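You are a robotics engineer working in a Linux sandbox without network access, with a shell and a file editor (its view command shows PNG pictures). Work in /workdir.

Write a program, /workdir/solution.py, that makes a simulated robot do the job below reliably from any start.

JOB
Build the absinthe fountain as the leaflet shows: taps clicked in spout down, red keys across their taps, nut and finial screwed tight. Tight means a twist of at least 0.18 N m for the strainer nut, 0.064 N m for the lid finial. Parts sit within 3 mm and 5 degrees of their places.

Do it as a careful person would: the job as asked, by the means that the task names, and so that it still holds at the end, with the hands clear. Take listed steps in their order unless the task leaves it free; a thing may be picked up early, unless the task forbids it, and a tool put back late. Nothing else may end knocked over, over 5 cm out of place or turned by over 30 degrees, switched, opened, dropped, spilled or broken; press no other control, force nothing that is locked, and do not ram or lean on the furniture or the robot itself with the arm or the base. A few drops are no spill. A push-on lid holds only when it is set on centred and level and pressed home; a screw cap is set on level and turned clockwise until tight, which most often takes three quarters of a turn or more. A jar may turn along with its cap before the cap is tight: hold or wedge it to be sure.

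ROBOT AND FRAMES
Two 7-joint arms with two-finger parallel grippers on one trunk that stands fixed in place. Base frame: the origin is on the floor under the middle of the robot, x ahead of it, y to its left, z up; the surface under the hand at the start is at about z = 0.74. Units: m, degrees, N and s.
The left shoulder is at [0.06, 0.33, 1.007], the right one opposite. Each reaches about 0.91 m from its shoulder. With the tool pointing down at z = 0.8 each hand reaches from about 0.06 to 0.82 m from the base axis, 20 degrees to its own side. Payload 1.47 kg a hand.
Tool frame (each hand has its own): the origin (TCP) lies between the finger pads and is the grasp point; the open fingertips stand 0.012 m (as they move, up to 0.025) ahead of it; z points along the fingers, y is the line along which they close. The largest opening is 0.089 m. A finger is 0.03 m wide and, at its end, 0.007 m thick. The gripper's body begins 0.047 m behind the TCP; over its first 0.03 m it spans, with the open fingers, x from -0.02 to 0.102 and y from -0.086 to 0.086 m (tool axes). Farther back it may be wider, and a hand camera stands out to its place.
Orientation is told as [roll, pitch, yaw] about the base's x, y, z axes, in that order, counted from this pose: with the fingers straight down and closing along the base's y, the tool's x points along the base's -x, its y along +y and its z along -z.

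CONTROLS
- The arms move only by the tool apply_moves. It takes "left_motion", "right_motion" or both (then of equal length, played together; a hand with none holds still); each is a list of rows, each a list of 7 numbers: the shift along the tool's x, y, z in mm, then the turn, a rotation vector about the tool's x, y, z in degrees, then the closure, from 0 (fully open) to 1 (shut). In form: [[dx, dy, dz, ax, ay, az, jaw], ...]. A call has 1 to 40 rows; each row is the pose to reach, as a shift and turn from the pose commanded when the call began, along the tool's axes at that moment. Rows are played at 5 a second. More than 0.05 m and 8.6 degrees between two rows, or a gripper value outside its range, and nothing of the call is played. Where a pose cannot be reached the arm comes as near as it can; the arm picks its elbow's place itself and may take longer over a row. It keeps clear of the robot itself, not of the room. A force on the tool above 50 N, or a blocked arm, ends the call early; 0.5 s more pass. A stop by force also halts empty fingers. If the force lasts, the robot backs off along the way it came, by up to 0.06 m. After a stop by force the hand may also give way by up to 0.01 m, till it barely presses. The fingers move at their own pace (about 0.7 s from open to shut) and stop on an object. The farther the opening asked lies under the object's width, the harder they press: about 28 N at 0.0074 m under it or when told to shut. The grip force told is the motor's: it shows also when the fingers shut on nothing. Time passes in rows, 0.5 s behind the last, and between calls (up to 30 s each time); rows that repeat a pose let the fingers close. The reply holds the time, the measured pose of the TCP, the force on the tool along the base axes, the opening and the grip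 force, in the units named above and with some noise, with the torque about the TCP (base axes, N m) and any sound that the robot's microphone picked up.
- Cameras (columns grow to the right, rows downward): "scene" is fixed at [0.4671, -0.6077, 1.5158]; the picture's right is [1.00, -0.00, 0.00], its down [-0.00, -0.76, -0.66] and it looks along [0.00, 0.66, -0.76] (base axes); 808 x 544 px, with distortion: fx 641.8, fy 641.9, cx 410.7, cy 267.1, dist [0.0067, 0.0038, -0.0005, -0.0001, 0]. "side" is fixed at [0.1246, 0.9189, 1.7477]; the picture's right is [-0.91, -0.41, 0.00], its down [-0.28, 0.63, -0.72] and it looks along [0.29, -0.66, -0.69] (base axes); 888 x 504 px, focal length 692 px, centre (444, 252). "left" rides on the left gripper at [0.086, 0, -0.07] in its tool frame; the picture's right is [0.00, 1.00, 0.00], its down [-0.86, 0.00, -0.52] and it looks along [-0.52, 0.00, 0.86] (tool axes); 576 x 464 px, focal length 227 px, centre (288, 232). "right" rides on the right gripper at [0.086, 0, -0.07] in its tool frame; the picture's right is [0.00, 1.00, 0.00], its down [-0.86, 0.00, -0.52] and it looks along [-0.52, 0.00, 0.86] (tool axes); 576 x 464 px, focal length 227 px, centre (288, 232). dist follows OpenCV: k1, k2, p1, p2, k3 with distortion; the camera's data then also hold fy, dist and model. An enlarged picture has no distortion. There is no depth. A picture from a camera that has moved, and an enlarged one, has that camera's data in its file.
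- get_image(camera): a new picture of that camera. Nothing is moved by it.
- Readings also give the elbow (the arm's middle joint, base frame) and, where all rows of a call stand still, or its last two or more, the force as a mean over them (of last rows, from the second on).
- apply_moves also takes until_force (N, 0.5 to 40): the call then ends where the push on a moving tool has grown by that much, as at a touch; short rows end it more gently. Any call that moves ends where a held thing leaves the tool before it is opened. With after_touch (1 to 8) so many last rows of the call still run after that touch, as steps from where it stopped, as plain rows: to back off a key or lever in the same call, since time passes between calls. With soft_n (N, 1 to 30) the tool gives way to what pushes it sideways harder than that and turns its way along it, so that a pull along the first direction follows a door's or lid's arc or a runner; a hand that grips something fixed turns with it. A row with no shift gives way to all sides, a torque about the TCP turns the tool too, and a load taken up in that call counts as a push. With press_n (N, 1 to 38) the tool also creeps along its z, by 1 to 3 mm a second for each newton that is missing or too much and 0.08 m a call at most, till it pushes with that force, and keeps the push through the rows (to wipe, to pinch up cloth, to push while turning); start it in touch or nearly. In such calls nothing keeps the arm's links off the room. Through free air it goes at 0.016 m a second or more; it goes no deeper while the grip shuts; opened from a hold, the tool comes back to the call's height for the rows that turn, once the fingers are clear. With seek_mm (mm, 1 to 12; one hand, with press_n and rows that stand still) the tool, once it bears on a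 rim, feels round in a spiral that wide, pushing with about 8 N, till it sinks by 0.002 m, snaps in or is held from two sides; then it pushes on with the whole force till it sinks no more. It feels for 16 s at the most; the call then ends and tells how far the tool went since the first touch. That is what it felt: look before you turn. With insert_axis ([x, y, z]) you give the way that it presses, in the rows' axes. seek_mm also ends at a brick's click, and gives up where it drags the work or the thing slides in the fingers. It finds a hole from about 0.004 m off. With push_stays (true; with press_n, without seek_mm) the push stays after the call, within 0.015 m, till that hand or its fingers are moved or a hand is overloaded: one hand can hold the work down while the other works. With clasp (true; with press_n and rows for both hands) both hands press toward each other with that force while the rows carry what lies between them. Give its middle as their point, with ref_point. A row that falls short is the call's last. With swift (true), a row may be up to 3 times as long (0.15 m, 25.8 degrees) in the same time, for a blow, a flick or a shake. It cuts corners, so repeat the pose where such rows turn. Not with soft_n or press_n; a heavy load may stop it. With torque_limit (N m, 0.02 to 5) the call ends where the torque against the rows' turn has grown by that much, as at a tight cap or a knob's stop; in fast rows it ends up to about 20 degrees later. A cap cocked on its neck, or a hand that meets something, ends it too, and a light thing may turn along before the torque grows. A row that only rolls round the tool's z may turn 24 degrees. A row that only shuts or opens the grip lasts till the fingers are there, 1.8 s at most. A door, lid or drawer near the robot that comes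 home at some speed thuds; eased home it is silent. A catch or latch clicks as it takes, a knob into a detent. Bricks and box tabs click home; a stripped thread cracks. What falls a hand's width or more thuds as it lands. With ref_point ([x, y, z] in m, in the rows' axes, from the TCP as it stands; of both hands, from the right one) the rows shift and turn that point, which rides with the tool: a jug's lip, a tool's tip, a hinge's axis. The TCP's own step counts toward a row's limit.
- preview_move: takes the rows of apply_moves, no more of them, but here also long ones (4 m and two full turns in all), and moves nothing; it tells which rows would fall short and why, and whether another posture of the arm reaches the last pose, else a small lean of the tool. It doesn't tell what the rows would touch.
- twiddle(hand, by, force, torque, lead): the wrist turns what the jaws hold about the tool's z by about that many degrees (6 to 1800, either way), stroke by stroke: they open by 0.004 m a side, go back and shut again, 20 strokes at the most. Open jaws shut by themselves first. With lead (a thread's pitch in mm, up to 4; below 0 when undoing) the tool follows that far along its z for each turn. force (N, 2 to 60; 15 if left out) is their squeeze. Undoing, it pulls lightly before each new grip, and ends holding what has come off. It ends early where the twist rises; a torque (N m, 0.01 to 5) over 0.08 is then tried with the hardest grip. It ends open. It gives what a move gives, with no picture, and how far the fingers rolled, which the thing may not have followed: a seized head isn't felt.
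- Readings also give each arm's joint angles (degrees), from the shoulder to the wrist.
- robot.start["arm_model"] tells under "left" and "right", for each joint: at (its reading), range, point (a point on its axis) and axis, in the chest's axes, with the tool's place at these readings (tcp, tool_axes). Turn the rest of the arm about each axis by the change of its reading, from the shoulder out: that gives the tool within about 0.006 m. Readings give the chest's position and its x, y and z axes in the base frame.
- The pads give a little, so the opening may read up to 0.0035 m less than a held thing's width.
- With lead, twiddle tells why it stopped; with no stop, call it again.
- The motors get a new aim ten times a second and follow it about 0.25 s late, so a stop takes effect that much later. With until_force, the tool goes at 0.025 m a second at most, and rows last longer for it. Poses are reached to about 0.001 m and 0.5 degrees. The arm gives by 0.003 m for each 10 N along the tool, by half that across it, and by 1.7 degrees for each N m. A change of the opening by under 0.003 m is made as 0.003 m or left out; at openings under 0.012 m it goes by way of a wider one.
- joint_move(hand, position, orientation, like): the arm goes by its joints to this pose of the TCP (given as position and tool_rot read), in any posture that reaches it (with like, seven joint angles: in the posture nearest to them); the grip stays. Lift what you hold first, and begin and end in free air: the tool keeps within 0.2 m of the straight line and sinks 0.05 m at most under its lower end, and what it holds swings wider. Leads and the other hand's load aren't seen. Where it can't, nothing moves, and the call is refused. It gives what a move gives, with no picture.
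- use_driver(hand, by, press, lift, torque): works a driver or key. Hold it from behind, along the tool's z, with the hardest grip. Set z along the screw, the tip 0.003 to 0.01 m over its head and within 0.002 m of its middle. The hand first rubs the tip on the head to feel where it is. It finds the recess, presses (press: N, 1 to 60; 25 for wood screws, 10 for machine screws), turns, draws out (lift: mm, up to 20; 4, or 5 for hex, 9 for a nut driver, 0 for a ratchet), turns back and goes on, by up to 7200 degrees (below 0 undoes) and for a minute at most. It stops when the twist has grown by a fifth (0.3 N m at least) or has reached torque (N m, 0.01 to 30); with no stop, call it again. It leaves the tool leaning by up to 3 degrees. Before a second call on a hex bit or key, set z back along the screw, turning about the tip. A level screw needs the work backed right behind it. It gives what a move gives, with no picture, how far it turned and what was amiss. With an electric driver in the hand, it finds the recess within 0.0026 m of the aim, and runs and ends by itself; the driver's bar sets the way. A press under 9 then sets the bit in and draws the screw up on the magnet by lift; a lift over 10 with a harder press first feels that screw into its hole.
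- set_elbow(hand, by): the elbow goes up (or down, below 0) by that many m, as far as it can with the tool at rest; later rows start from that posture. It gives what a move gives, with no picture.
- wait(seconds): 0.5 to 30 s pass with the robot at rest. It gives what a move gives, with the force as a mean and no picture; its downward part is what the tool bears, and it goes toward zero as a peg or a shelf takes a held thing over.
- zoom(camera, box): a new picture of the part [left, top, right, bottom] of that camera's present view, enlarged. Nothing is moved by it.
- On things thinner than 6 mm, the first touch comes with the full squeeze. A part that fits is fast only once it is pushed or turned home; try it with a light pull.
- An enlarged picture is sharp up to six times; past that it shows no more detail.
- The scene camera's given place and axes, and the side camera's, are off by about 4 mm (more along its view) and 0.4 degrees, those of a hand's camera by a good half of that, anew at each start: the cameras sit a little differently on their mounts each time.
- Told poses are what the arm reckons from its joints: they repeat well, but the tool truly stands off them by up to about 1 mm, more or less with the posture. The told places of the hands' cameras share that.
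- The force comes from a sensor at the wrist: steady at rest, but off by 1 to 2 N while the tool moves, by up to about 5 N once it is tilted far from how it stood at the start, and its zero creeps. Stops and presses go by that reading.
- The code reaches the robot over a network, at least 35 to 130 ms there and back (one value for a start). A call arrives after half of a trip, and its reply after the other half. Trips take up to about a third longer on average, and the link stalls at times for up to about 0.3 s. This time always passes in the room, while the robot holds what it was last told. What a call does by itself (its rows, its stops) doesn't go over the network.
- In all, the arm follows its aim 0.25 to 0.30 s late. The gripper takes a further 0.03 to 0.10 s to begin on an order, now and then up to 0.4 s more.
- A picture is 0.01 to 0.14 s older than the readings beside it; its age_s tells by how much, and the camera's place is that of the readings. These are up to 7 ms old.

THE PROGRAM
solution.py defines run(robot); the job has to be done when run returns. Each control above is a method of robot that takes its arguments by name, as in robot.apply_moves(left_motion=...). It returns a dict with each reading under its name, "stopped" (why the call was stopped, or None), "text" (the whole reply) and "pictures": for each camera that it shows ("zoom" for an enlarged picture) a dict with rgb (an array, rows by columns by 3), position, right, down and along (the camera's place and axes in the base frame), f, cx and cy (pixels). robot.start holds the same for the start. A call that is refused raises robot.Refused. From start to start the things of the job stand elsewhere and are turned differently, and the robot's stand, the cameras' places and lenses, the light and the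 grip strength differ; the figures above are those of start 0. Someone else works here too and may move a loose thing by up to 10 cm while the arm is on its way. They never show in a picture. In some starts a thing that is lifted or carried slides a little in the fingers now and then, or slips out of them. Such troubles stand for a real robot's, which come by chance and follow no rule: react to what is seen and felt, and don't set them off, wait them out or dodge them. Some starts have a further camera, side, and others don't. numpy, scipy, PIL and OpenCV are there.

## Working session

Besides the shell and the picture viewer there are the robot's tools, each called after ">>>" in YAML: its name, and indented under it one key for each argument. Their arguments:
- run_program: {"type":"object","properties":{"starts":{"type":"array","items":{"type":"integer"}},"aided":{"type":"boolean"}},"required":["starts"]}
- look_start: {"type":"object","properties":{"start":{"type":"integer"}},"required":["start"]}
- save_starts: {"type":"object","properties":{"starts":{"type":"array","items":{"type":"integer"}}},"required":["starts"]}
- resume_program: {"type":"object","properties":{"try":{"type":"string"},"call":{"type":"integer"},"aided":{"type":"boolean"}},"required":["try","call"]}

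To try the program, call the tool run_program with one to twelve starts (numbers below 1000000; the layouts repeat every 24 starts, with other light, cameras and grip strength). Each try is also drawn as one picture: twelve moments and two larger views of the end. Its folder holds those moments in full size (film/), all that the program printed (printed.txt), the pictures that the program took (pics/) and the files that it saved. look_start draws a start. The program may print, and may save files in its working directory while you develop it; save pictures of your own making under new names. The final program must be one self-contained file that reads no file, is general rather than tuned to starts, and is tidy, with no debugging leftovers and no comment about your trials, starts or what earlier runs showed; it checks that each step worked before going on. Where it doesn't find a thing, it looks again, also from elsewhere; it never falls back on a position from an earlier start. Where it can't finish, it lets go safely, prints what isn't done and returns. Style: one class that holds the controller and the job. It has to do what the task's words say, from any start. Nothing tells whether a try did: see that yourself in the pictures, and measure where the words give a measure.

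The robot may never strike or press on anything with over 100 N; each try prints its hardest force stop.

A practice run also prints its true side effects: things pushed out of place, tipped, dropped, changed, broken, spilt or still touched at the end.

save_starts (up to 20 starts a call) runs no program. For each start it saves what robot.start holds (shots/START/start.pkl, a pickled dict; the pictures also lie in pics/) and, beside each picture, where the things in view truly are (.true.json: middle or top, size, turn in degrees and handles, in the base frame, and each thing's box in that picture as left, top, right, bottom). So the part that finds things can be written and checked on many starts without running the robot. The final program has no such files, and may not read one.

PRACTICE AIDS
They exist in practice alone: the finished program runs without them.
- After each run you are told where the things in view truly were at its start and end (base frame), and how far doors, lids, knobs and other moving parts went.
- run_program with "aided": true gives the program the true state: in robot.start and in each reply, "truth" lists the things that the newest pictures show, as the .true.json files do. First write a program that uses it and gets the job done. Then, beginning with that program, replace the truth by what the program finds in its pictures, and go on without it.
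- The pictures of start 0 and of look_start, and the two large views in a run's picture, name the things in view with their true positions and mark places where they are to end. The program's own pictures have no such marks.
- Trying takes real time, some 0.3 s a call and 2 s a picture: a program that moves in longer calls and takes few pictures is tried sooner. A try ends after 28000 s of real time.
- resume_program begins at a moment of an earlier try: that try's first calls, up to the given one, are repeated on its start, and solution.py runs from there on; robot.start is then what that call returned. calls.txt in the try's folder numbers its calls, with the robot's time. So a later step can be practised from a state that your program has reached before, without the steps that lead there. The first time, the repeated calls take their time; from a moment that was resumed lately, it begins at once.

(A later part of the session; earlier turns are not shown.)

```bash
cd /workdir; ls; ls dev; cat dev/kin.py; cat dev/y.py; cat dev/geo.py; cat dev/mk.sh
```

```text
dev
pics
runs
shots
solution.py
start0
tmp
e1.py
e10.py
e11.py
e12.py
e13.py
e14.py
e15.py
e16.py
e17.py
e18.py
e19.py
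e2.py
e20.py
e21.py
e22.py
e23.py
e24.py
e25.py
e26.py
e27.py
e28.py
e29.py
e3.py
e4.py
e5.py
e6.py
e7.py
e8.py
e9.py
geo.py
kin.py
mk.sh
sheet.py
xlib.py
y.py
import numpy as np
HANDS = ("left", "right")
SIDE = {"left": 1.0, "right": -1.0}
UPPER_ARM = np.array([0.0525, 0.0, 0.293])
FOREARM = np.array([-0.0775, 0.0, 0.3425])
WRIST = np.array([-0.076, 0.0, 0.2468])
JOINT_LOW = np.array([-175.0, -116, -175, -3, -175, -95, -175])
JOINT_HIGH = np.array([175.0, 118, 175, 181, 175, 178, 175])


def rot(axis, degrees):
    """Rotation matrices about the x (0), y (1) or z (2) axis."""
    a = np.radians(degrees)
    m = np.zeros(np.shape(a) + (3, 3))
    i, j = (axis + 1) % 3, (axis + 2) % 3
    m[..., axis, axis] = 1
    m[..., i, i] = m[..., j, j] = np.cos(a)
    m[..., j, i] = np.sin(a)
    m[..., i, j] = -np.sin(a)
    return m


def wrap(degrees):
    return (degrees + 180.0) % 360.0 - 180.0


def pose(position=(0, 0, 0), rotation=np.eye(3)):
    position, rotation = np.asarray(position, float), np.asarray(rotation, float)
    m = np.zeros(np.broadcast_shapes(position.shape[:-1], rotation.shape[:-2]) + (4, 4))
    m[..., :3, :3], m[..., :3, 3], m[..., 3, 3] = rotation, position, 1
    return m


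def mirror(hand):
    return np.array([-SIDE[hand], 1] * 3 + [-SIDE[hand]])


def forward(hand, shoulder, joints):
    """Tool pose, elbow and wrist of an arm."""
    q = np.asarray(joints, float) * mirror(hand)
    r = rot(2, q[..., 0]) @ rot(1, q[..., 1]) @ rot(2, q[..., 2])
    elbow = shoulder + r @ UPPER_ARM
    r = r @ rot(1, q[..., 3])
    wrist = elbow + r @ FOREARM
    r = r @ rot(2, q[..., 4]) @ rot(1, q[..., 5])
    return pose(wrist + r @ WRIST, r @ rot(2, q[..., 6] + 180)), elbow, wrist


def inverse(hand, shoulder, tools, step=5.0):
    """Postures that reach the tool poses, sampled over the last joint: (index of the pose, joints, elbow)."""
    q7 = np.arange(-170.0, 170.1, step)
    d = np.einsum("nji,nj->ni", tools[:, :3, :3], tools[:, :3, 3] - shoulder)
    d6 = np.einsum("kij,nj->nki", rot(2, q7 + 180), d) - WRIST
    a, b = np.linalg.norm(UPPER_ARM), np.linalg.norm(FOREARM)
    bend = ((d6 ** 2).sum(-1) - a * a - b * b) / (2 * a * b)
    n, k = np.nonzero(np.abs(bend) < 1)
    d6 = d6[n, k]
    q4 = np.degrees(np.arccos(bend[n, k]) + np.arctan2(*UPPER_ARM[::2]) - np.arctan2(*FOREARM[::2]))
    d4 = rot(1, -q4) @ UPPER_ARM + FOREARM
    ratio = d4[:, 2] / np.hypot(d6[:, 0], d6[:, 2])
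    keep = np.tile(np.nonzero(np.abs(ratio) < 1)[0], 2)
    sign = np.repeat([1.0, -1.0], len(keep) // 2)
    n, q7, q4, d4, d6 = n[keep], q7[k[keep]], q4[keep], d4[keep], d6[keep]
    q6 = wrap(np.degrees(sign * np.arccos(ratio[keep]) - np.arctan2(d6[:, 0], d6[:, 2])))
    d5 = np.einsum("nij,nj->ni", rot(1, q6), d6)
    q5 = wrap(180 - np.degrees(np.arctan2(d5[:, 1], d5[:, 0])))
    r = tools[n, :3, :3] @ rot(2, -q7 - 180) @ rot(1, -q6) @ rot(2, -q5) @ rot(1, -q4)
    q1 = np.degrees(np.arctan2(r[:, 1, 2], r[:, 0, 2]))
    q2 = np.degrees(np.arccos(np.clip(r[:, 2, 2], -1, 1)))
    q3 = np.degrees(np.arctan2(r[:, 2, 1], -r[:, 2, 0]))
    back = np.abs(q3) > 90
    q = np.stack([wrap(q1 + 180 * back), np.where(back, -q2, q2), wrap(q3 + 180 * back), q4, q5, q6, q7], 1)
    return n, q * mirror(hand), shoulder + r @ UPPER_ARM
import cv2, pickle, math
from scipy.spatial.transform import Rotation as Rot
R0=np.diag([-1.,1.,-1.]); UP=np.array([0,0,1.])
def Qy(yaw,pitch=0): return rot(2,yaw)@rot(1,pitch)@R0
def at(pt,Q,d): return np.array(pt,float)-Q[:,2]*d
def sh(T,d): T=T.copy(); T[:3,3]+=d; return T
def spin(T,C,deg,dz=0): return pose(C+UP*dz,rot(2,deg))@pose(-C)@T
class Y:
    def __init__(s,robot,jaw):
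        s.r=robot; s.last=robot.start; s.jaw=jaw; s.aim={h:s.tool(h) for h in HANDS}; s.n=0
    def tool(s,h): return pose(s.last[h+'_position'],Rot.from_euler('xyz',s.last[h+'_tool_rot'],degrees=True).as_matrix()@R0)
    def play(s,h,rows,say=True,**kw):
        inv=np.linalg.inv(s.aim[h]); m=[[float(v) for v in [*(inv@T)[:3,3]*1000,*Rot.from_matrix((inv@T)[:3,:3]).as_rotvec(degrees=True),j]] for T,j in rows]
        s.last=s.r.apply_moves(**{h+'_motion':m},**kw); s.aim[h]=rows[-1][0]; s.jaw[h]=rows[-1][1]
        if say: s.say(h)
        if s.last['stopped'] or 'press_n' in kw:
            T=s.tool(h); f=T[:3,:3].T@s.last[h+'_ft_force']; s.aim[h]=T@pose(-f*[0.00015,0.00015,0.0003])
        return s.last
    def go(s,h,*way,step=0.04,turn=8.,hold=0,**kw):
        rows=[];T=s.aim[h]
        for U in way:
            rv=Rot.from_matrix(T[:3,:3].T@U[:3,:3]).as_rotvec(); d=U[:3,3]-T[:3,3]
            n=max(1,math.ceil(max(np.linalg.norm(d)/step,np.degrees(np.linalg.norm(rv))/turn)))
            rows+=[(pose(T[:3,3]+d*i/n,T[:3,:3]@Rot.from_rotvec(rv*i/n).as_matrix()),s.jaw[h]) for i in range(1,n+1)]; T=U
        rows+=[rows[-1]]*hold
        for i in range(0,len(rows),40):
            if s.play(h,rows[i:i+40],**kw)['stopped']: break
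    def grip(s,h,w,say=True): s.play(h,[(s.aim[h],float(np.clip(1-w/0.0887,0,1)))]*2,say=say)
    def say(s,h):
        L=s.last; T=s.tool(h)
        print(f"{L['clock']} {h[0]} z={T[2,3]:.4f} e={np.round((T[:3,3]-s.aim[h][:3,3])*1000,1)} a={np.round(Rot.from_matrix(T[:3,:3]@s.aim[h][:3,:3].T).as_rotvec(degrees=True),1)} F={L[h+'_ft_force']} M={L[h+'_moment']} w={L[h+'_grip_width']}",(L['stopped'] or '')[:getattr(s,'sl',60)],*[l[:200] for l in L['text'].split('\n')[19:] if not l.startswith(('chest','left','right','stopped in'))])
    def hop(s,h,T,K=1):
        S=np.array([0.06,0.33*SIDE[h],1.007]); n,q,e=inverse(h,S,T[None],2.)
        ok=((q>JOINT_LOW+5)&(q<JOINT_HIGH-5)).all(1); q,e=q[ok],e[ok]
        like=q[np.argmin(-e[:,2]*300+np.abs(q[:,4])*0.3+np.maximum(0,np.abs(q[:,6])-130))]
        s.last=s.r.joint_move(hand=h,position=[float(v) for v in T[:3,3]],orientation=[float(v) for v in Rot.from_matrix(T[:3,:3]@R0).as_euler('xyz',degrees=True)],like=[float(v) for v in like]); s.aim[h]=T; s.say(h)
    def look(s,h,pt,dist,Q): return pose(np.array(pt)-Q@(np.array([0.086,0,-0.07])+dist*np.array([-0.517,0,0.856])),Q)
    def pic(s,cam,name,pt=None,half=None):
        box=None
        if pt is not None:
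            if cam in HANDS:
                T=s.tool(cam); Q=T[:3,:3]; c=T[:3,3]+Q@[0.086,0,-0.07]; A=Q@[-0.517,0,0.856]; Rr=Q[:,1]; D=np.cross(A,Rr); f=227.1; cx,cy=288,232; W,H=576,464
            else:
                P=s.r.get_image(camera=cam)['pictures'][cam]; c=P['position'];A=P['along'];Rr=P['right'];D=P['down'];f=P['f'];cx=P['cx'];cy=P['cy'];H,W=P['rgb'].shape[:2]
            d=np.array(pt)-c; z=d@A; u=cx+f*(d@Rr)/z; v=cy+f*(d@D)/z; hw=min(f*half/z,W/2-1);hh=hw*H/W;u=np.clip(u,hw,W-hw);v=np.clip(v,hh,H-hh);box=[u-hw,v-hh,u+hw,v+hh]
        r=s.r.zoom(camera=cam,box=[float(b) for b in box]) if box is not None else s.r.get_image(camera=cam)
        P=dict(r['pictures']['zoom' if box is not None else cam]); cv2.imwrite(f'x_{name}.png',P['rgb'][...,::-1])
        P['read']={k:v for k,v in s.last.items() if k not in('pictures','text')}; P['box']=box; P['cam']=cam
        pickle.dump(P,open(f'x_{name}.pkl','wb')); return P
import numpy as np, pickle, json, cv2
def load(f):
    P=pickle.load(open(f,'rb')); return P
def ray(P,u,v):
    d=np.array(P['along'])+np.array(P['right'])*(u-P['cx'])/P['f']+np.array(P['down'])*(v-P['cy'])/P['f']
    return np.array(P['position']),d/np.linalg.norm(d)
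def onz(P,u,v,z):
    o,d=ray(P,u,v); return o+d*(z-o[2])/d[2]
def proj(P,X):
    d=np.array(X)-P['position']; z=d@P['along']
    return np.stack([P['cx']+P['f']*(d@P['right'])/z,P['cy']+P['f']*(d@P['down'])/z],-1)
def tri(obs):
    A=np.zeros((3,3));b=np.zeros(3)
    for P,u,v in obs:
        o,d=ray(P,u,v); M=np.eye(3)-np.outer(d,d); A+=M; b+=M@o
    return np.linalg.solve(A,b)
#!/bin/bash
cat /workdir/dev/kin.py /workdir/dev/y.py /workdir/dev/$1 > /workdir/solution.py
```

View /workdir/start0/pics/000_scene.png

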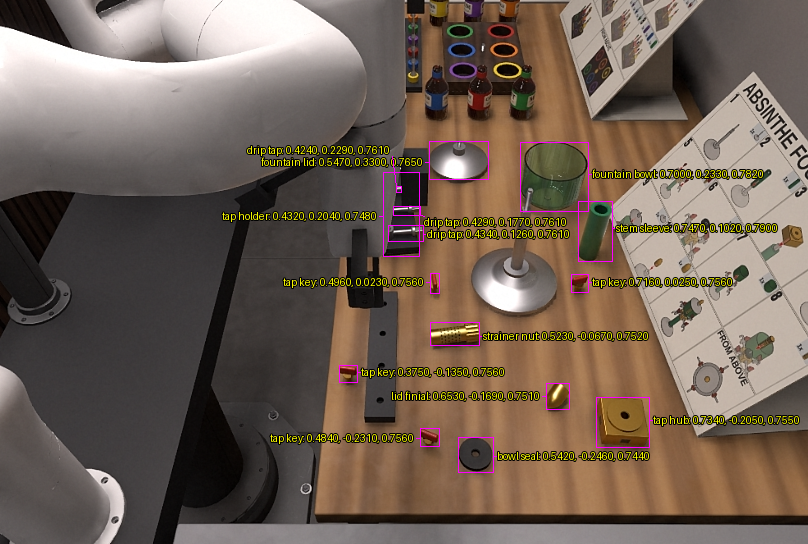

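```bash
cd /workdir; cat tmp/m.txt | head -150; ls shots/0 shots/0/pics; cat dev/sheet.py
```

```text
== 0 ['scene', 'right', 'left', 'side'] [0.4227, 0.1883, 1.0295] [0.4207, -0.193, 1.0562] [0.0, 0.0, 0.0] [-0.0001, -0.0001, 1.0069] [1.0, 0.0004, 0.0]
   scene [ 0.4671 -0.6077  1.5158] 641.8 (544, 808, 3) 227.1 (464, 576, 3) None
     bowl seal [0.542, -0.246, 0.744] [0.042, 0.042, 0.008] -179.0 0 [0.74, 0.748] {}
     drip tap [0.418, 0.281, 0.761] [0.019, 0.03, 0.09] -84.0 90 [0.746, 0.776] {}
     drip tap [0.424, 0.229, 0.761] [0.019, 0.03, 0.09] -84.0 90 [0.746, 0.776] {}
     drip tap [0.429, 0.177, 0.761] [0.019, 0.03, 0.09] -84.0 90 [0.746, 0.776] {}
     drip tap [0.434, 0.126, 0.761] [0.019, 0.03, 0.09] -84.0 90 [0.746, 0.776] {}
     fountain bowl [0.7, 0.233, 0.782] [0.104, 0.104, 0.085] -132.0 0 [0.74, 0.825] {}
     fountain lid [0.547, 0.33, 0.765] [0.108, 0.108, 0.051] 90.0 0 [0.74, 0.791] {}
     lid finial [0.653, -0.169, 0.751] [0.023, 0.023, 0.033] 165.0 100 [0.733, 0.768] {}
     stem sleeve [0.747, 0.102, 0.79] [0.032, 0.032, 0.1] -127.0 0 [0.74, 0.84] {}
     strainer nut [0.523, -0.067, 0.752] [0.026, 0.026, 0.068] -173.0 88 [0.738, 0.767] {}
     tap holder [0.432, 0.204, 0.748] [0.21, 0.06, 0.016] -84.0 0 [0.74, 0.756] {}
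     tap hub [0.734, -0.205, 0.755] [0.054, 0.054, 0.03] 86.0 0 [0.74, 0.77] {}
     tap key [0.375, -0.135, 0.756] [0.024, 0.015, 0.032] 171.0 0 [0.74, 0.772] {}
     tap key [0.484, -0.231, 0.756] [0.024, 0.015, 0.032] -24.0 0 [0.74, 0.772] {}
     tap key [0.496, 0.023, 0.756] [0.024, 0.015, 0.032] -84.0 0 [0.74, 0.772] {}
     tap key [0.716, 0.025, 0.756] [0.024, 0.015, 0.032] 16.0 0 [0.74, 0.772] {}
== 1 ['scene', 'right', 'left', 'side'] [0.383, 0.0811, 1.0572] [0.3636, -0.2859, 1.1004] [0.0, 0.0, 0.0] [0.0001, 0.0001, 1.007] [1.0, 0.0004, 0.0]
   scene [ 0.0394 -0.7705  1.1551] 694.2 (544, 808, 3) 227.1 (464, 576, 3) None
     bowl seal [0.572, -0.321, 0.744] [0.042, 0.042, 0.008] 132.0 0 [0.74, 0.748] {}
     drip tap [0.418, 0.15, 0.761] [0.019, 0.03, 0.09] -89.0 90 [0.746, 0.776] {}
     drip tap [0.419, 0.046, 0.761] [0.019, 0.03, 0.09] -89.0 90 [0.746, 0.776] {}
     drip tap [0.419, 0.098, 0.761] [0.019, 0.03, 0.09] -89.0 90 [0.746, 0.776] {}
     drip tap [0.42, -0.006, 0.761] [0.019, 0.03, 0.09] -89.0 90 [0.746, 0.776] {}
     fountain bowl [0.625, 0.091, 0.782] [0.104, 0.104, 0.085] 80.0 0 [0.74, 0.825] {}
     fountain lid [0.631, 0.269, 0.765] [0.108, 0.108, 0.051] 161.0 0 [0.74, 0.791] {}
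     lid finial [0.684, -0.259, 0.751] [0.023, 0.023, 0.033] -122.0 100 [0.733, 0.768] {}
     stem sleeve [0.758, -0.152, 0.79] [0.032, 0.032, 0.1] -146.0 0 [0.74, 0.84] {}
     strainer nut [0.768, -0.081, 0.752] [0.026, 0.026, 0.068] 64.0 88 [0.738, 0.767] {}
     tap holder [0.425, 0.072, 0.748] [0.21, 0.06, 0.016] -89.0 0 [0.74, 0.756] {}
     tap hub [0.515, -0.19, 0.755] [0.054, 0.054, 0.03] 87.0 0 [0.74, 0.77] {}
     tap key [0.365, -0.269, 0.756] [0.024, 0.015, 0.032] -74.0 0 [0.74, 0.772] {}
     tap key [0.474, -0.392, 0.756] [0.024, 0.015, 0.032] -118.0 0 [0.74, 0.772] {}
     tap key [0.525, -0.257, 0.756] [0.024, 0.015, 0.032] 75.0 0 [0.74, 0.772] {}
     tap key [0.661, -0.167, 0.756] [0.024, 0.015, 0.032] -70.0 0 [0.74, 0.772] {}
== 2 ['scene', 'right', 'left', 'side'] [0.4519, 0.0979, 1.039] [0.4985, -0.3228, 0.9931] [0.0, 0.0, 0.0] [0.0, 0.0001, 1.007] [1.0, 0.0004, 0.0]
   scene [ 0.9778 -0.3186  1.6456] 525.0 (544, 808, 3) 227.1 (464, 576, 3) None
     bowl seal [0.77, -0.292, 0.744] [0.042, 0.042, 0.008] -82.0 0 [0.74, 0.748] {}
     drip tap [0.469, 0.175, 0.761] [0.019, 0.03, 0.09] -81.0 90 [0.746, 0.776] {}
     drip tap [0.477, 0.123, 0.761] [0.019, 0.03, 0.09] -81.0 90 [0.746, 0.776] {}
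     drip tap [0.485, 0.072, 0.761] [0.019, 0.03, 0.09] -81.0 90 [0.746, 0.776] {}
     drip tap [0.492, 0.02, 0.761] [0.019, 0.03, 0.09] -81.0 90 [0.746, 0.776] {}
     fountain bowl [0.734, 0.113, 0.782] [0.104, 0.104, 0.085] -141.0 0 [0.74, 0.825] {}
     fountain lid [0.683, 0.269, 0.765] [0.108, 0.108, 0.051] -89.0 0 [0.74, 0.791] {}
     key holder [0.47, -0.195, 0.748] [0.21, 0.04, 0.016] -90.0 0 [0.74, 0.756] {}
     lid finial [0.731, -0.218, 0.751] [0.023, 0.023, 0.033] -39.0 100 [0.733, 0.768] {}
     stem sleeve [0.806, -0.034, 0.79] [0.032, 0.032, 0.1] 6.0 0 [0.74, 0.84] {}
     strainer nut [0.545, -0.157, 0.752] [0.026, 0.026, 0.068] -152.0 88 [0.738, 0.767] {}
     tap hub [0.645, -0.215, 0.755] [0.054, 0.054, 0.03] -131.0 0 [0.74, 0.77] {}
     tap key [0.425, -0.217, 0.756] [0.024, 0.015, 0.032] 164.0 0 [0.74, 0.772] {}
     tap key [0.514, -0.349, 0.756] [0.024, 0.015, 0.032] 62.0 0 [0.74, 0.772] {}
     tap key [0.646, -0.287, 0.756] [0.024, 0.015, 0.032] 138.0 0 [0.74, 0.772] {}
     tap key [0.788, -0.09, 0.756] [0.024, 0.015, 0.032] 0.0 0 [0.74, 0.772] {}
== 3 ['scene', 'right', 'left', 'side'] [0.4475, 0.1179, 1.0358] [0.3945, -0.2417, 1.0884] [0.0, 0.0, 0.1] [0.0, -0.0001, 1.0071] [1.0, 0.0004, 0.0]
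   scene [ 0.1722 -0.7646  1.3627] 654.9 (544, 808, 3) 227.1 (464, 576, 3) None
     bowl seal [0.769, -0.275, 0.744] [0.042, 0.042, 0.008] 27.0 0 [0.74, 0.748] {}
     drip tap [0.412, 0.195, 0.761] [0.019, 0.03, 0.09] -86.0 90 [0.746, 0.776] {}
     drip tap [0.416, 0.143, 0.761] [0.019, 0.03, 0.09] -86.0 90 [0.746, 0.776] {}
     drip tap [0.42, 0.091, 0.761] [0.019, 0.03, 0.09] -86.0 90 [0.746, 0.776] {}
     drip tap [0.423, 0.04, 0.761] [0.019, 0.03, 0.09] -86.0 90 [0.746, 0.776] {}
     fountain bowl [0.71, 0.189, 0.782] [0.104, 0.104, 0.085] 90.0 0 [0.74, 0.825] {}
     fountain lid [0.567, 0.194, 0.765] [0.108, 0.108, 0.051] 78.0 0 [0.74, 0.791] {}
     lid finial [0.494, -0.15, 0.751] [0.023, 0.023, 0.033] 78.0 100 [0.733, 0.768] {}
     stem sleeve [0.698, 0.091, 0.79] [0.032, 0.032, 0.1] 7.0 0 [0.74, 0.84] {}
     strainer nut [0.578, -0.238, 0.752] [0.026, 0.026, 0.068] -43.0 88 [0.738, 0.767] {}
     tap holder [0.424, 0.118, 0.748] [0.21, 0.06, 0.016] -86.0 0 [0.74, 0.756] {}
     tap hub [0.724, -0.171, 0.755] [0.054, 0.054, 0.03] 164.0 0 [0.74, 0.77] {}
     tap key [0.376, -0.33, 0.756] [0.024, 0.015, 0.032] 42.0 0 [0.74, 0.772] {}
     tap key [0.469, -0.325, 0.756] [0.024, 0.015, 0.032] 162.0 0 [0.74, 0.772] {}
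     tap key [0.471, -0.204, 0.756] [0.024, 0.015, 0.032] -47.0 0 [0.74, 0.772] {}
     tap key [0.5, -0.055, 0.756] [0.024, 0.015, 0.032] 6.0 0 [0.74, 0.772] {}
== 4 ['scene', 'right', 'left', 'side'] [0.394, 0.2424, 1.0486] [0.3922, -0.5535, 1.0587] [0.0, -0.1, 0.1] [-0.0, 0.0, 1.007] [1.0, 0.0004, 0.0]
   scene [-1.0000e-04 -8.4620e-01  1.1865e+00] 735.6 (544, 808, 3) 227.1 (464, 576, 3) None
     bowl seal [0.584, -0.183, 0.744] [0.042, 0.042, 0.008] -6.0 0 [0.74, 0.748] {}
     drip tap [0.439, 0.147, 0.761] [0.019, 0.03, 0.09] -90.0 90 [0.746, 0.776] {}
     drip tap [0.439, 0.199, 0.761] [0.019, 0.03, 0.09] -90.0 90 [0.746, 0.776] {}
     drip tap [0.439, 0.251, 0.761] [0.019, 0.03, 0.09] -90.0 90 [0.746, 0.776] {}
     drip tap [0.439, 0.303, 0.761] [0.019, 0.03, 0.09] -90.0 90 [0.746, 0.776] {}
     fountain bowl [0.682, 0.237, 0.782] [0.104, 0.104, 0.085] 176.0 0 [0.74, 0.825] {}
     fountain lid [0.545, 0.344, 0.765] [0.108, 0.108, 0.051] 89.0 0 [0.74, 0.791] {}
     lid finial [0.658, -0.072, 0.751] [0.023, 0.023, 0.033] 2.0 100 [0.733, 0.768] {}
     stem sleeve [0.755, 0.083, 0.79] [0.032, 0.032, 0.1] 53.0 0 [0.74, 0.84] {}
     strainer nut [0.717, -0.046, 0.752] [0.026, 0.026, 0.068] 38.0 88 [0.738, 0.767] {}
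     tap holder [0.445, 0.225, 0.748] [0.21, 0.06, 0.016] -90.0 0 [0.74, 0.756] {}
     tap hub [0.715, -0.256, 0.755] [0.054, 0.054, 0.03] 108.0 0 [0.74, 0.77] {}
     tap key [0.49, -0.132, 0.756] [0.024, 0.015, 0.032] 76.0 0 [0.74, 0.772] {}
     tap key [0.504, 0.089, 0.756] [0.024, 0.015, 0.032] 47.0 0 [0.74, 0.772] {}
     tap key [0.557, -0.11, 0.756] [0.024, 0.015, 0.032] -80.0 0 [0.74, 0.772] {}
     tap key [0.691, -0.129, 0.756] [0.024, 0.015, 0.032] 142.0 0 [0.74, 0.772] {}
== 5 ['scene', 'right', 'left', 'side'] [0.438, 0.1491, 1.0164] [0.4021, -0.2295, 1.0627] [0.0, 0.0, 0.0] [-0.0001, 0.0002, 1.0069] [1.0, 0.0004, 0.0]
   scene [ 0.3313 -0.7312  1.4452] 627.1 (544, 808, 3) 227.1 (464, 576, 3) None
     bowl seal [0.697, -0.291, 0.744] [0.042, 0.042, 0.008] 127.0 0 [0.74, 0.748] {}
     drip tap [0.416, 0.201, 0.761] [0.019, 0.03, 0.09] -84.0 90 [0.746, 0.776] {}
     drip tap [0.422, 0.149, 0.761] [0.019, 0.03, 0.09] -84.0 90 [0.746, 0.776] {}
     drip tap [0.427, 0.098, 0.761] [0.019, 0.03, 0.09] -84.0 90 [0.746, 0.776] {}
     drip tap [0.433, 0.046, 0.761] [0.019, 0.03, 0.09] -84.0 90 [0.746, 0.776] {}
     fountain bowl [0.671, 0.088, 0.782] [0.104, 0.104, 0.085] 2.0 0 [0.74, 0.825] {}
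     fountain lid [0.645, 0.223, 0.765] [0.108, 0.108, 0.051] -92.0 0 [0.74, 0.791] {}
     lid finial [0.731, -0.036, 0.751] [0.023, 0.023, 0.033] -169.0 100 [0.733, 0.768] {}
     stem sleeve [0.673, -0.183, 0.79] [0.032, 0.032, 0.1] 62.0 0 [0.74, 0.84] {}
     strainer nut [0.408, -0.358, 0.752] [0.026, 0.026, 0.068] -116.0 88 [0.738, 0.767] {}
     tap holder [0.43, 0.124, 0.748] [0.21, 0.06, 0.016] -84.0 0 [0.74, 0.756] {}
     tap hub [0.597, -0.207, 0.755] [0.054, 0.054, 0.03] -15.0 0 [0.74, 0.77] {}
     tap key [0.48, -0.241, 0.756] [0.024, 0.015, 0.032] 44.0 0 [0.74, 0.772] {}
     tap key [0.494, -0.158, 0.756] [0.024, 0.015, 0.032] 42.0 0 [0.74, 0.772] {}
     tap key [0.552, 0.034, 0.756] [0.024, 0.015, 0.032] 92.0 0 [0.74, 0.772] {}
     tap key [0.731, -0.113, 0.756] [0.024, 0.015, 0.032] -43.0 0 [0.74, 0.772] {}
== 6 ['scene', 'right', 'left', 'side'] [0.3793, 0.0968, 1.0659] [0.4026, -0.2282, 1.0725] [0.0, 0.0, 0.0] [-0.0, -0.0, 1.0072] [1.0, 0.0004, 0.0]
   scene [ 0.4138 -0.5884  1.5581] 643.3 (544, 808, 3) 227.1 (464, 576, 3) None
     bowl seal [0.605, -0.133, 0.744] [0.042, 0.042, 0.008] 141.0 0 [0.74, 0.748] {}
     drip tap [0.516, 0.16, 0.761] [0.019, 0.03, 0.09] -81.0 90 [0.746, 0.776] {}
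     drip tap [0.524, 0.108, 0.761] [0.019, 0.03, 0.09] -81.0 90 [0.746, 0.776] {}
     drip tap [0.533, 0.057, 0.761] [0.019, 0.03, 0.09] -81.0 90 [0.746, 0.776] {}
     drip tap [0.541, 0.006, 0.761] [0.019, 0.03, 0.09] -81.0 90 [0.746, 0.776] {}
     fountain bowl [0.813, 0.167, 0.782] [0.104, 0.104, 0.085] -122.0 0 [0.74, 0.825] {}
     fountain lid [0.65, 0.278, 0.765] [0.108, 0.108, 0.051] -98.0 0 [0.74, 0.791] {}
     key holder [0.529, -0.233, 0.748] [0.21, 0.04, 0.016] -92.0 0 [0.74, 0.756] {}
     lid finial [0.68, -0.266, 0.751] [0.023, 0.023, 0.033] 140.0 100 [0.733, 0.768] {}
     stem sleeve [0.59, -0.311, 0.79] [0.032, 0.032, 0.1] 42.0 0 [0.74, 0.84] {}
     strainer nut [0.678, -0.211, 0.752] [0.026, 0.026, 0.068] 159.0 88 [0.738, 0.767] {}
     tap hub [0.655, 0.103, 0.755] [0.054, 0.054, 0.03] 155.0 0 [0.74, 0.77] {}
     tap key [0.526, -0.314, 0.762] [0.024, 0.015, 0.032] 166.0 0 [0.746, 0.778] {}
     tap key [0.787, -0.214, 0.756] [0.024, 0.015, 0.032] -76.0 0 [0.74, 0.772] {}
     tap key [0.808, -0.323, 0.756] [0.024, 0.015, 0.032] 28.0 0 [0.74, 0.772] {}
     tap key [0.847, -0.221, 0.756] [0.024, 0.015, 0.032] -85.0 0 [0.74, 0.772] {}
== 7 ['scene', 'right', 'left', 'side'] [0.4175, 0.1989, 1.0728] [0.4323, -0.1656, 1.0615] [0.0, 0.0, -0.1] [0.0001, -0.0, 1.007] [1.0, 0.0004, 0.0]
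   scene [ 0.3734 -0.2016  1.8177] 731.9 (544, 808, 3) 227.1 (464, 576, 3) None
     bowl seal [0.648, -0.158, 0.744] [0.042, 0.042, 0.008] -86.0 0 [0.74, 0.748] {}
     drip tap [0.477, 0.277, 0.761] [0.019, 0.03, 0.09] -84.0 90 [0.746, 0.776] {}
     drip tap [0.482, 0.226, 0.761] [0.019, 0.03, 0.09] -84.0 90 [0.746, 0.776] {}
     drip tap [0.488, 0.174, 0.761] [0.019, 0.03, 0.09] -84.0 90 [0.746, 0.776] {}
     drip tap [0.494, 0.122, 0.761] [0.019, 0.03, 0.09] -84.0 90 [0.746, 0.776] {}
     fountain bowl [0.762, 0.249, 0.782] [0.104, 0.104, 0.085] -130.0 0 [0.74, 0.825] {}
     fountain lid [0.569, 0.408, 0.765] [0.108, 0.108, 0.051] -15.0 0 [0.74, 0.791] {}
     lid finial [0.418, -0.003, 0.751] [0.023, 0.023, 0.033] -98.0 100 [0.733, 0.768] {}
     stem sleeve [0.774, -0.115, 0.79] [0.032, 0.032, 0.1] 165.0 0 [0.74, 0.84] {}
     strainer nut [0.883, -0.2, 0.752] [0.026, 0.026, 0.068] -114.0 88 [0.738, 0.767] {}
     tap holder [0.491, 0.2, 0.748] [0.21, 0.06, 0.016] -84.0 0 [0.74, 0.756] {}
     tap hub [0.696, -0.055, 0.755] [0.054, 0.054, 0.03] 29.0 0 [0.74, 0.77] {}
     tap key [0.412, 0.097, 0.756] [0.024, 0.015, 0.032] 114.0 0 [0.74, 0.772] {}
     tap key [0.599, -0.156, 0.756] [0.024, 0.015, 0.032] -95.0 0 [0.74, 0.772] {}
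     tap key [0.627, -0.094, 0.756] [0.024, 0.015, 0.032] -21.0 0 [0.74, 0.772] {}
     tap key [0.751, -0.229, 0.756] [0.024, 0.015, 0.032] -23.0 0 [0.74, 0.772] {}
== 8 ['scene', 'right', 'left', 'side'] [0.4084, 0.2176, 1.064] [0.4249, -0.1836, 1.0803] [0.0, 0.0, 0.0] [-0.0, 0.0, 1.0069] [1.0, 0.0004, 0.0]
   scene [ 0.1866 -0.7653  1.0959] 719.6 (544, 808, 3) 227.1 (464, 576, 3) None
     bowl seal [0.879, -0.082, 0.744] [0.042, 0.042, 0.008] -26.0 0 [0.74, 0.748] {}
     drip tap [0.411, 0.166, 0.761] [0.019, 0.03, 0.09] -91.0 90 [0.746, 0.776] {}
     drip tap [0.412, 0.218, 0.761] [0.019, 0.03, 0.09] -91.0 90 [0.746, 0.776] {}
     drip tap [0.413, 0.27, 0.761] [0.019, 0.03, 0.09] -91.0 90 [0.746, 0.776] {}
shots/0:
pics
start.pkl

shots/0/pics:
000_left.json
000_left.png
000_left.true.json
000_right.json
000_right.png
000_right.true.json
000_scene.json
000_scene.png
000_scene.true.json
000_side.json
000_side.png
000_side.true.json
import sys,cv2,numpy as np,glob
out=sys.argv[1]; cols=int(sys.argv[2]); sc=float(sys.argv[3]); fs=sys.argv[4:]
ims=[cv2.imread(f) for f in fs]
W,H=int(ims[0].shape[1]*sc),int(ims[0].shape[0]*sc)
o=[]
for f,i in zip(fs,ims):
    k=min(W/i.shape[1],H/i.shape[0]); i=cv2.resize(i,(int(i.shape[1]*k),int(i.shape[0]*k)),interpolation=cv2.INTER_AREA)
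    c=np.zeros((H,W,3),np.uint8); c[:i.shape[0],:i.shape[1]]=i
    cv2.putText(c,f.split('/')[-1][:-4],(3,12),0,0.42,(0,255,255),1); o.append(c)
while len(o)%cols: o.append(np.zeros((H,W,3),np.uint8))
cv2.imwrite(out,np.vstack([np.hstack(o[i:i+cols]) for i in range(0,len(o),cols)]))
```

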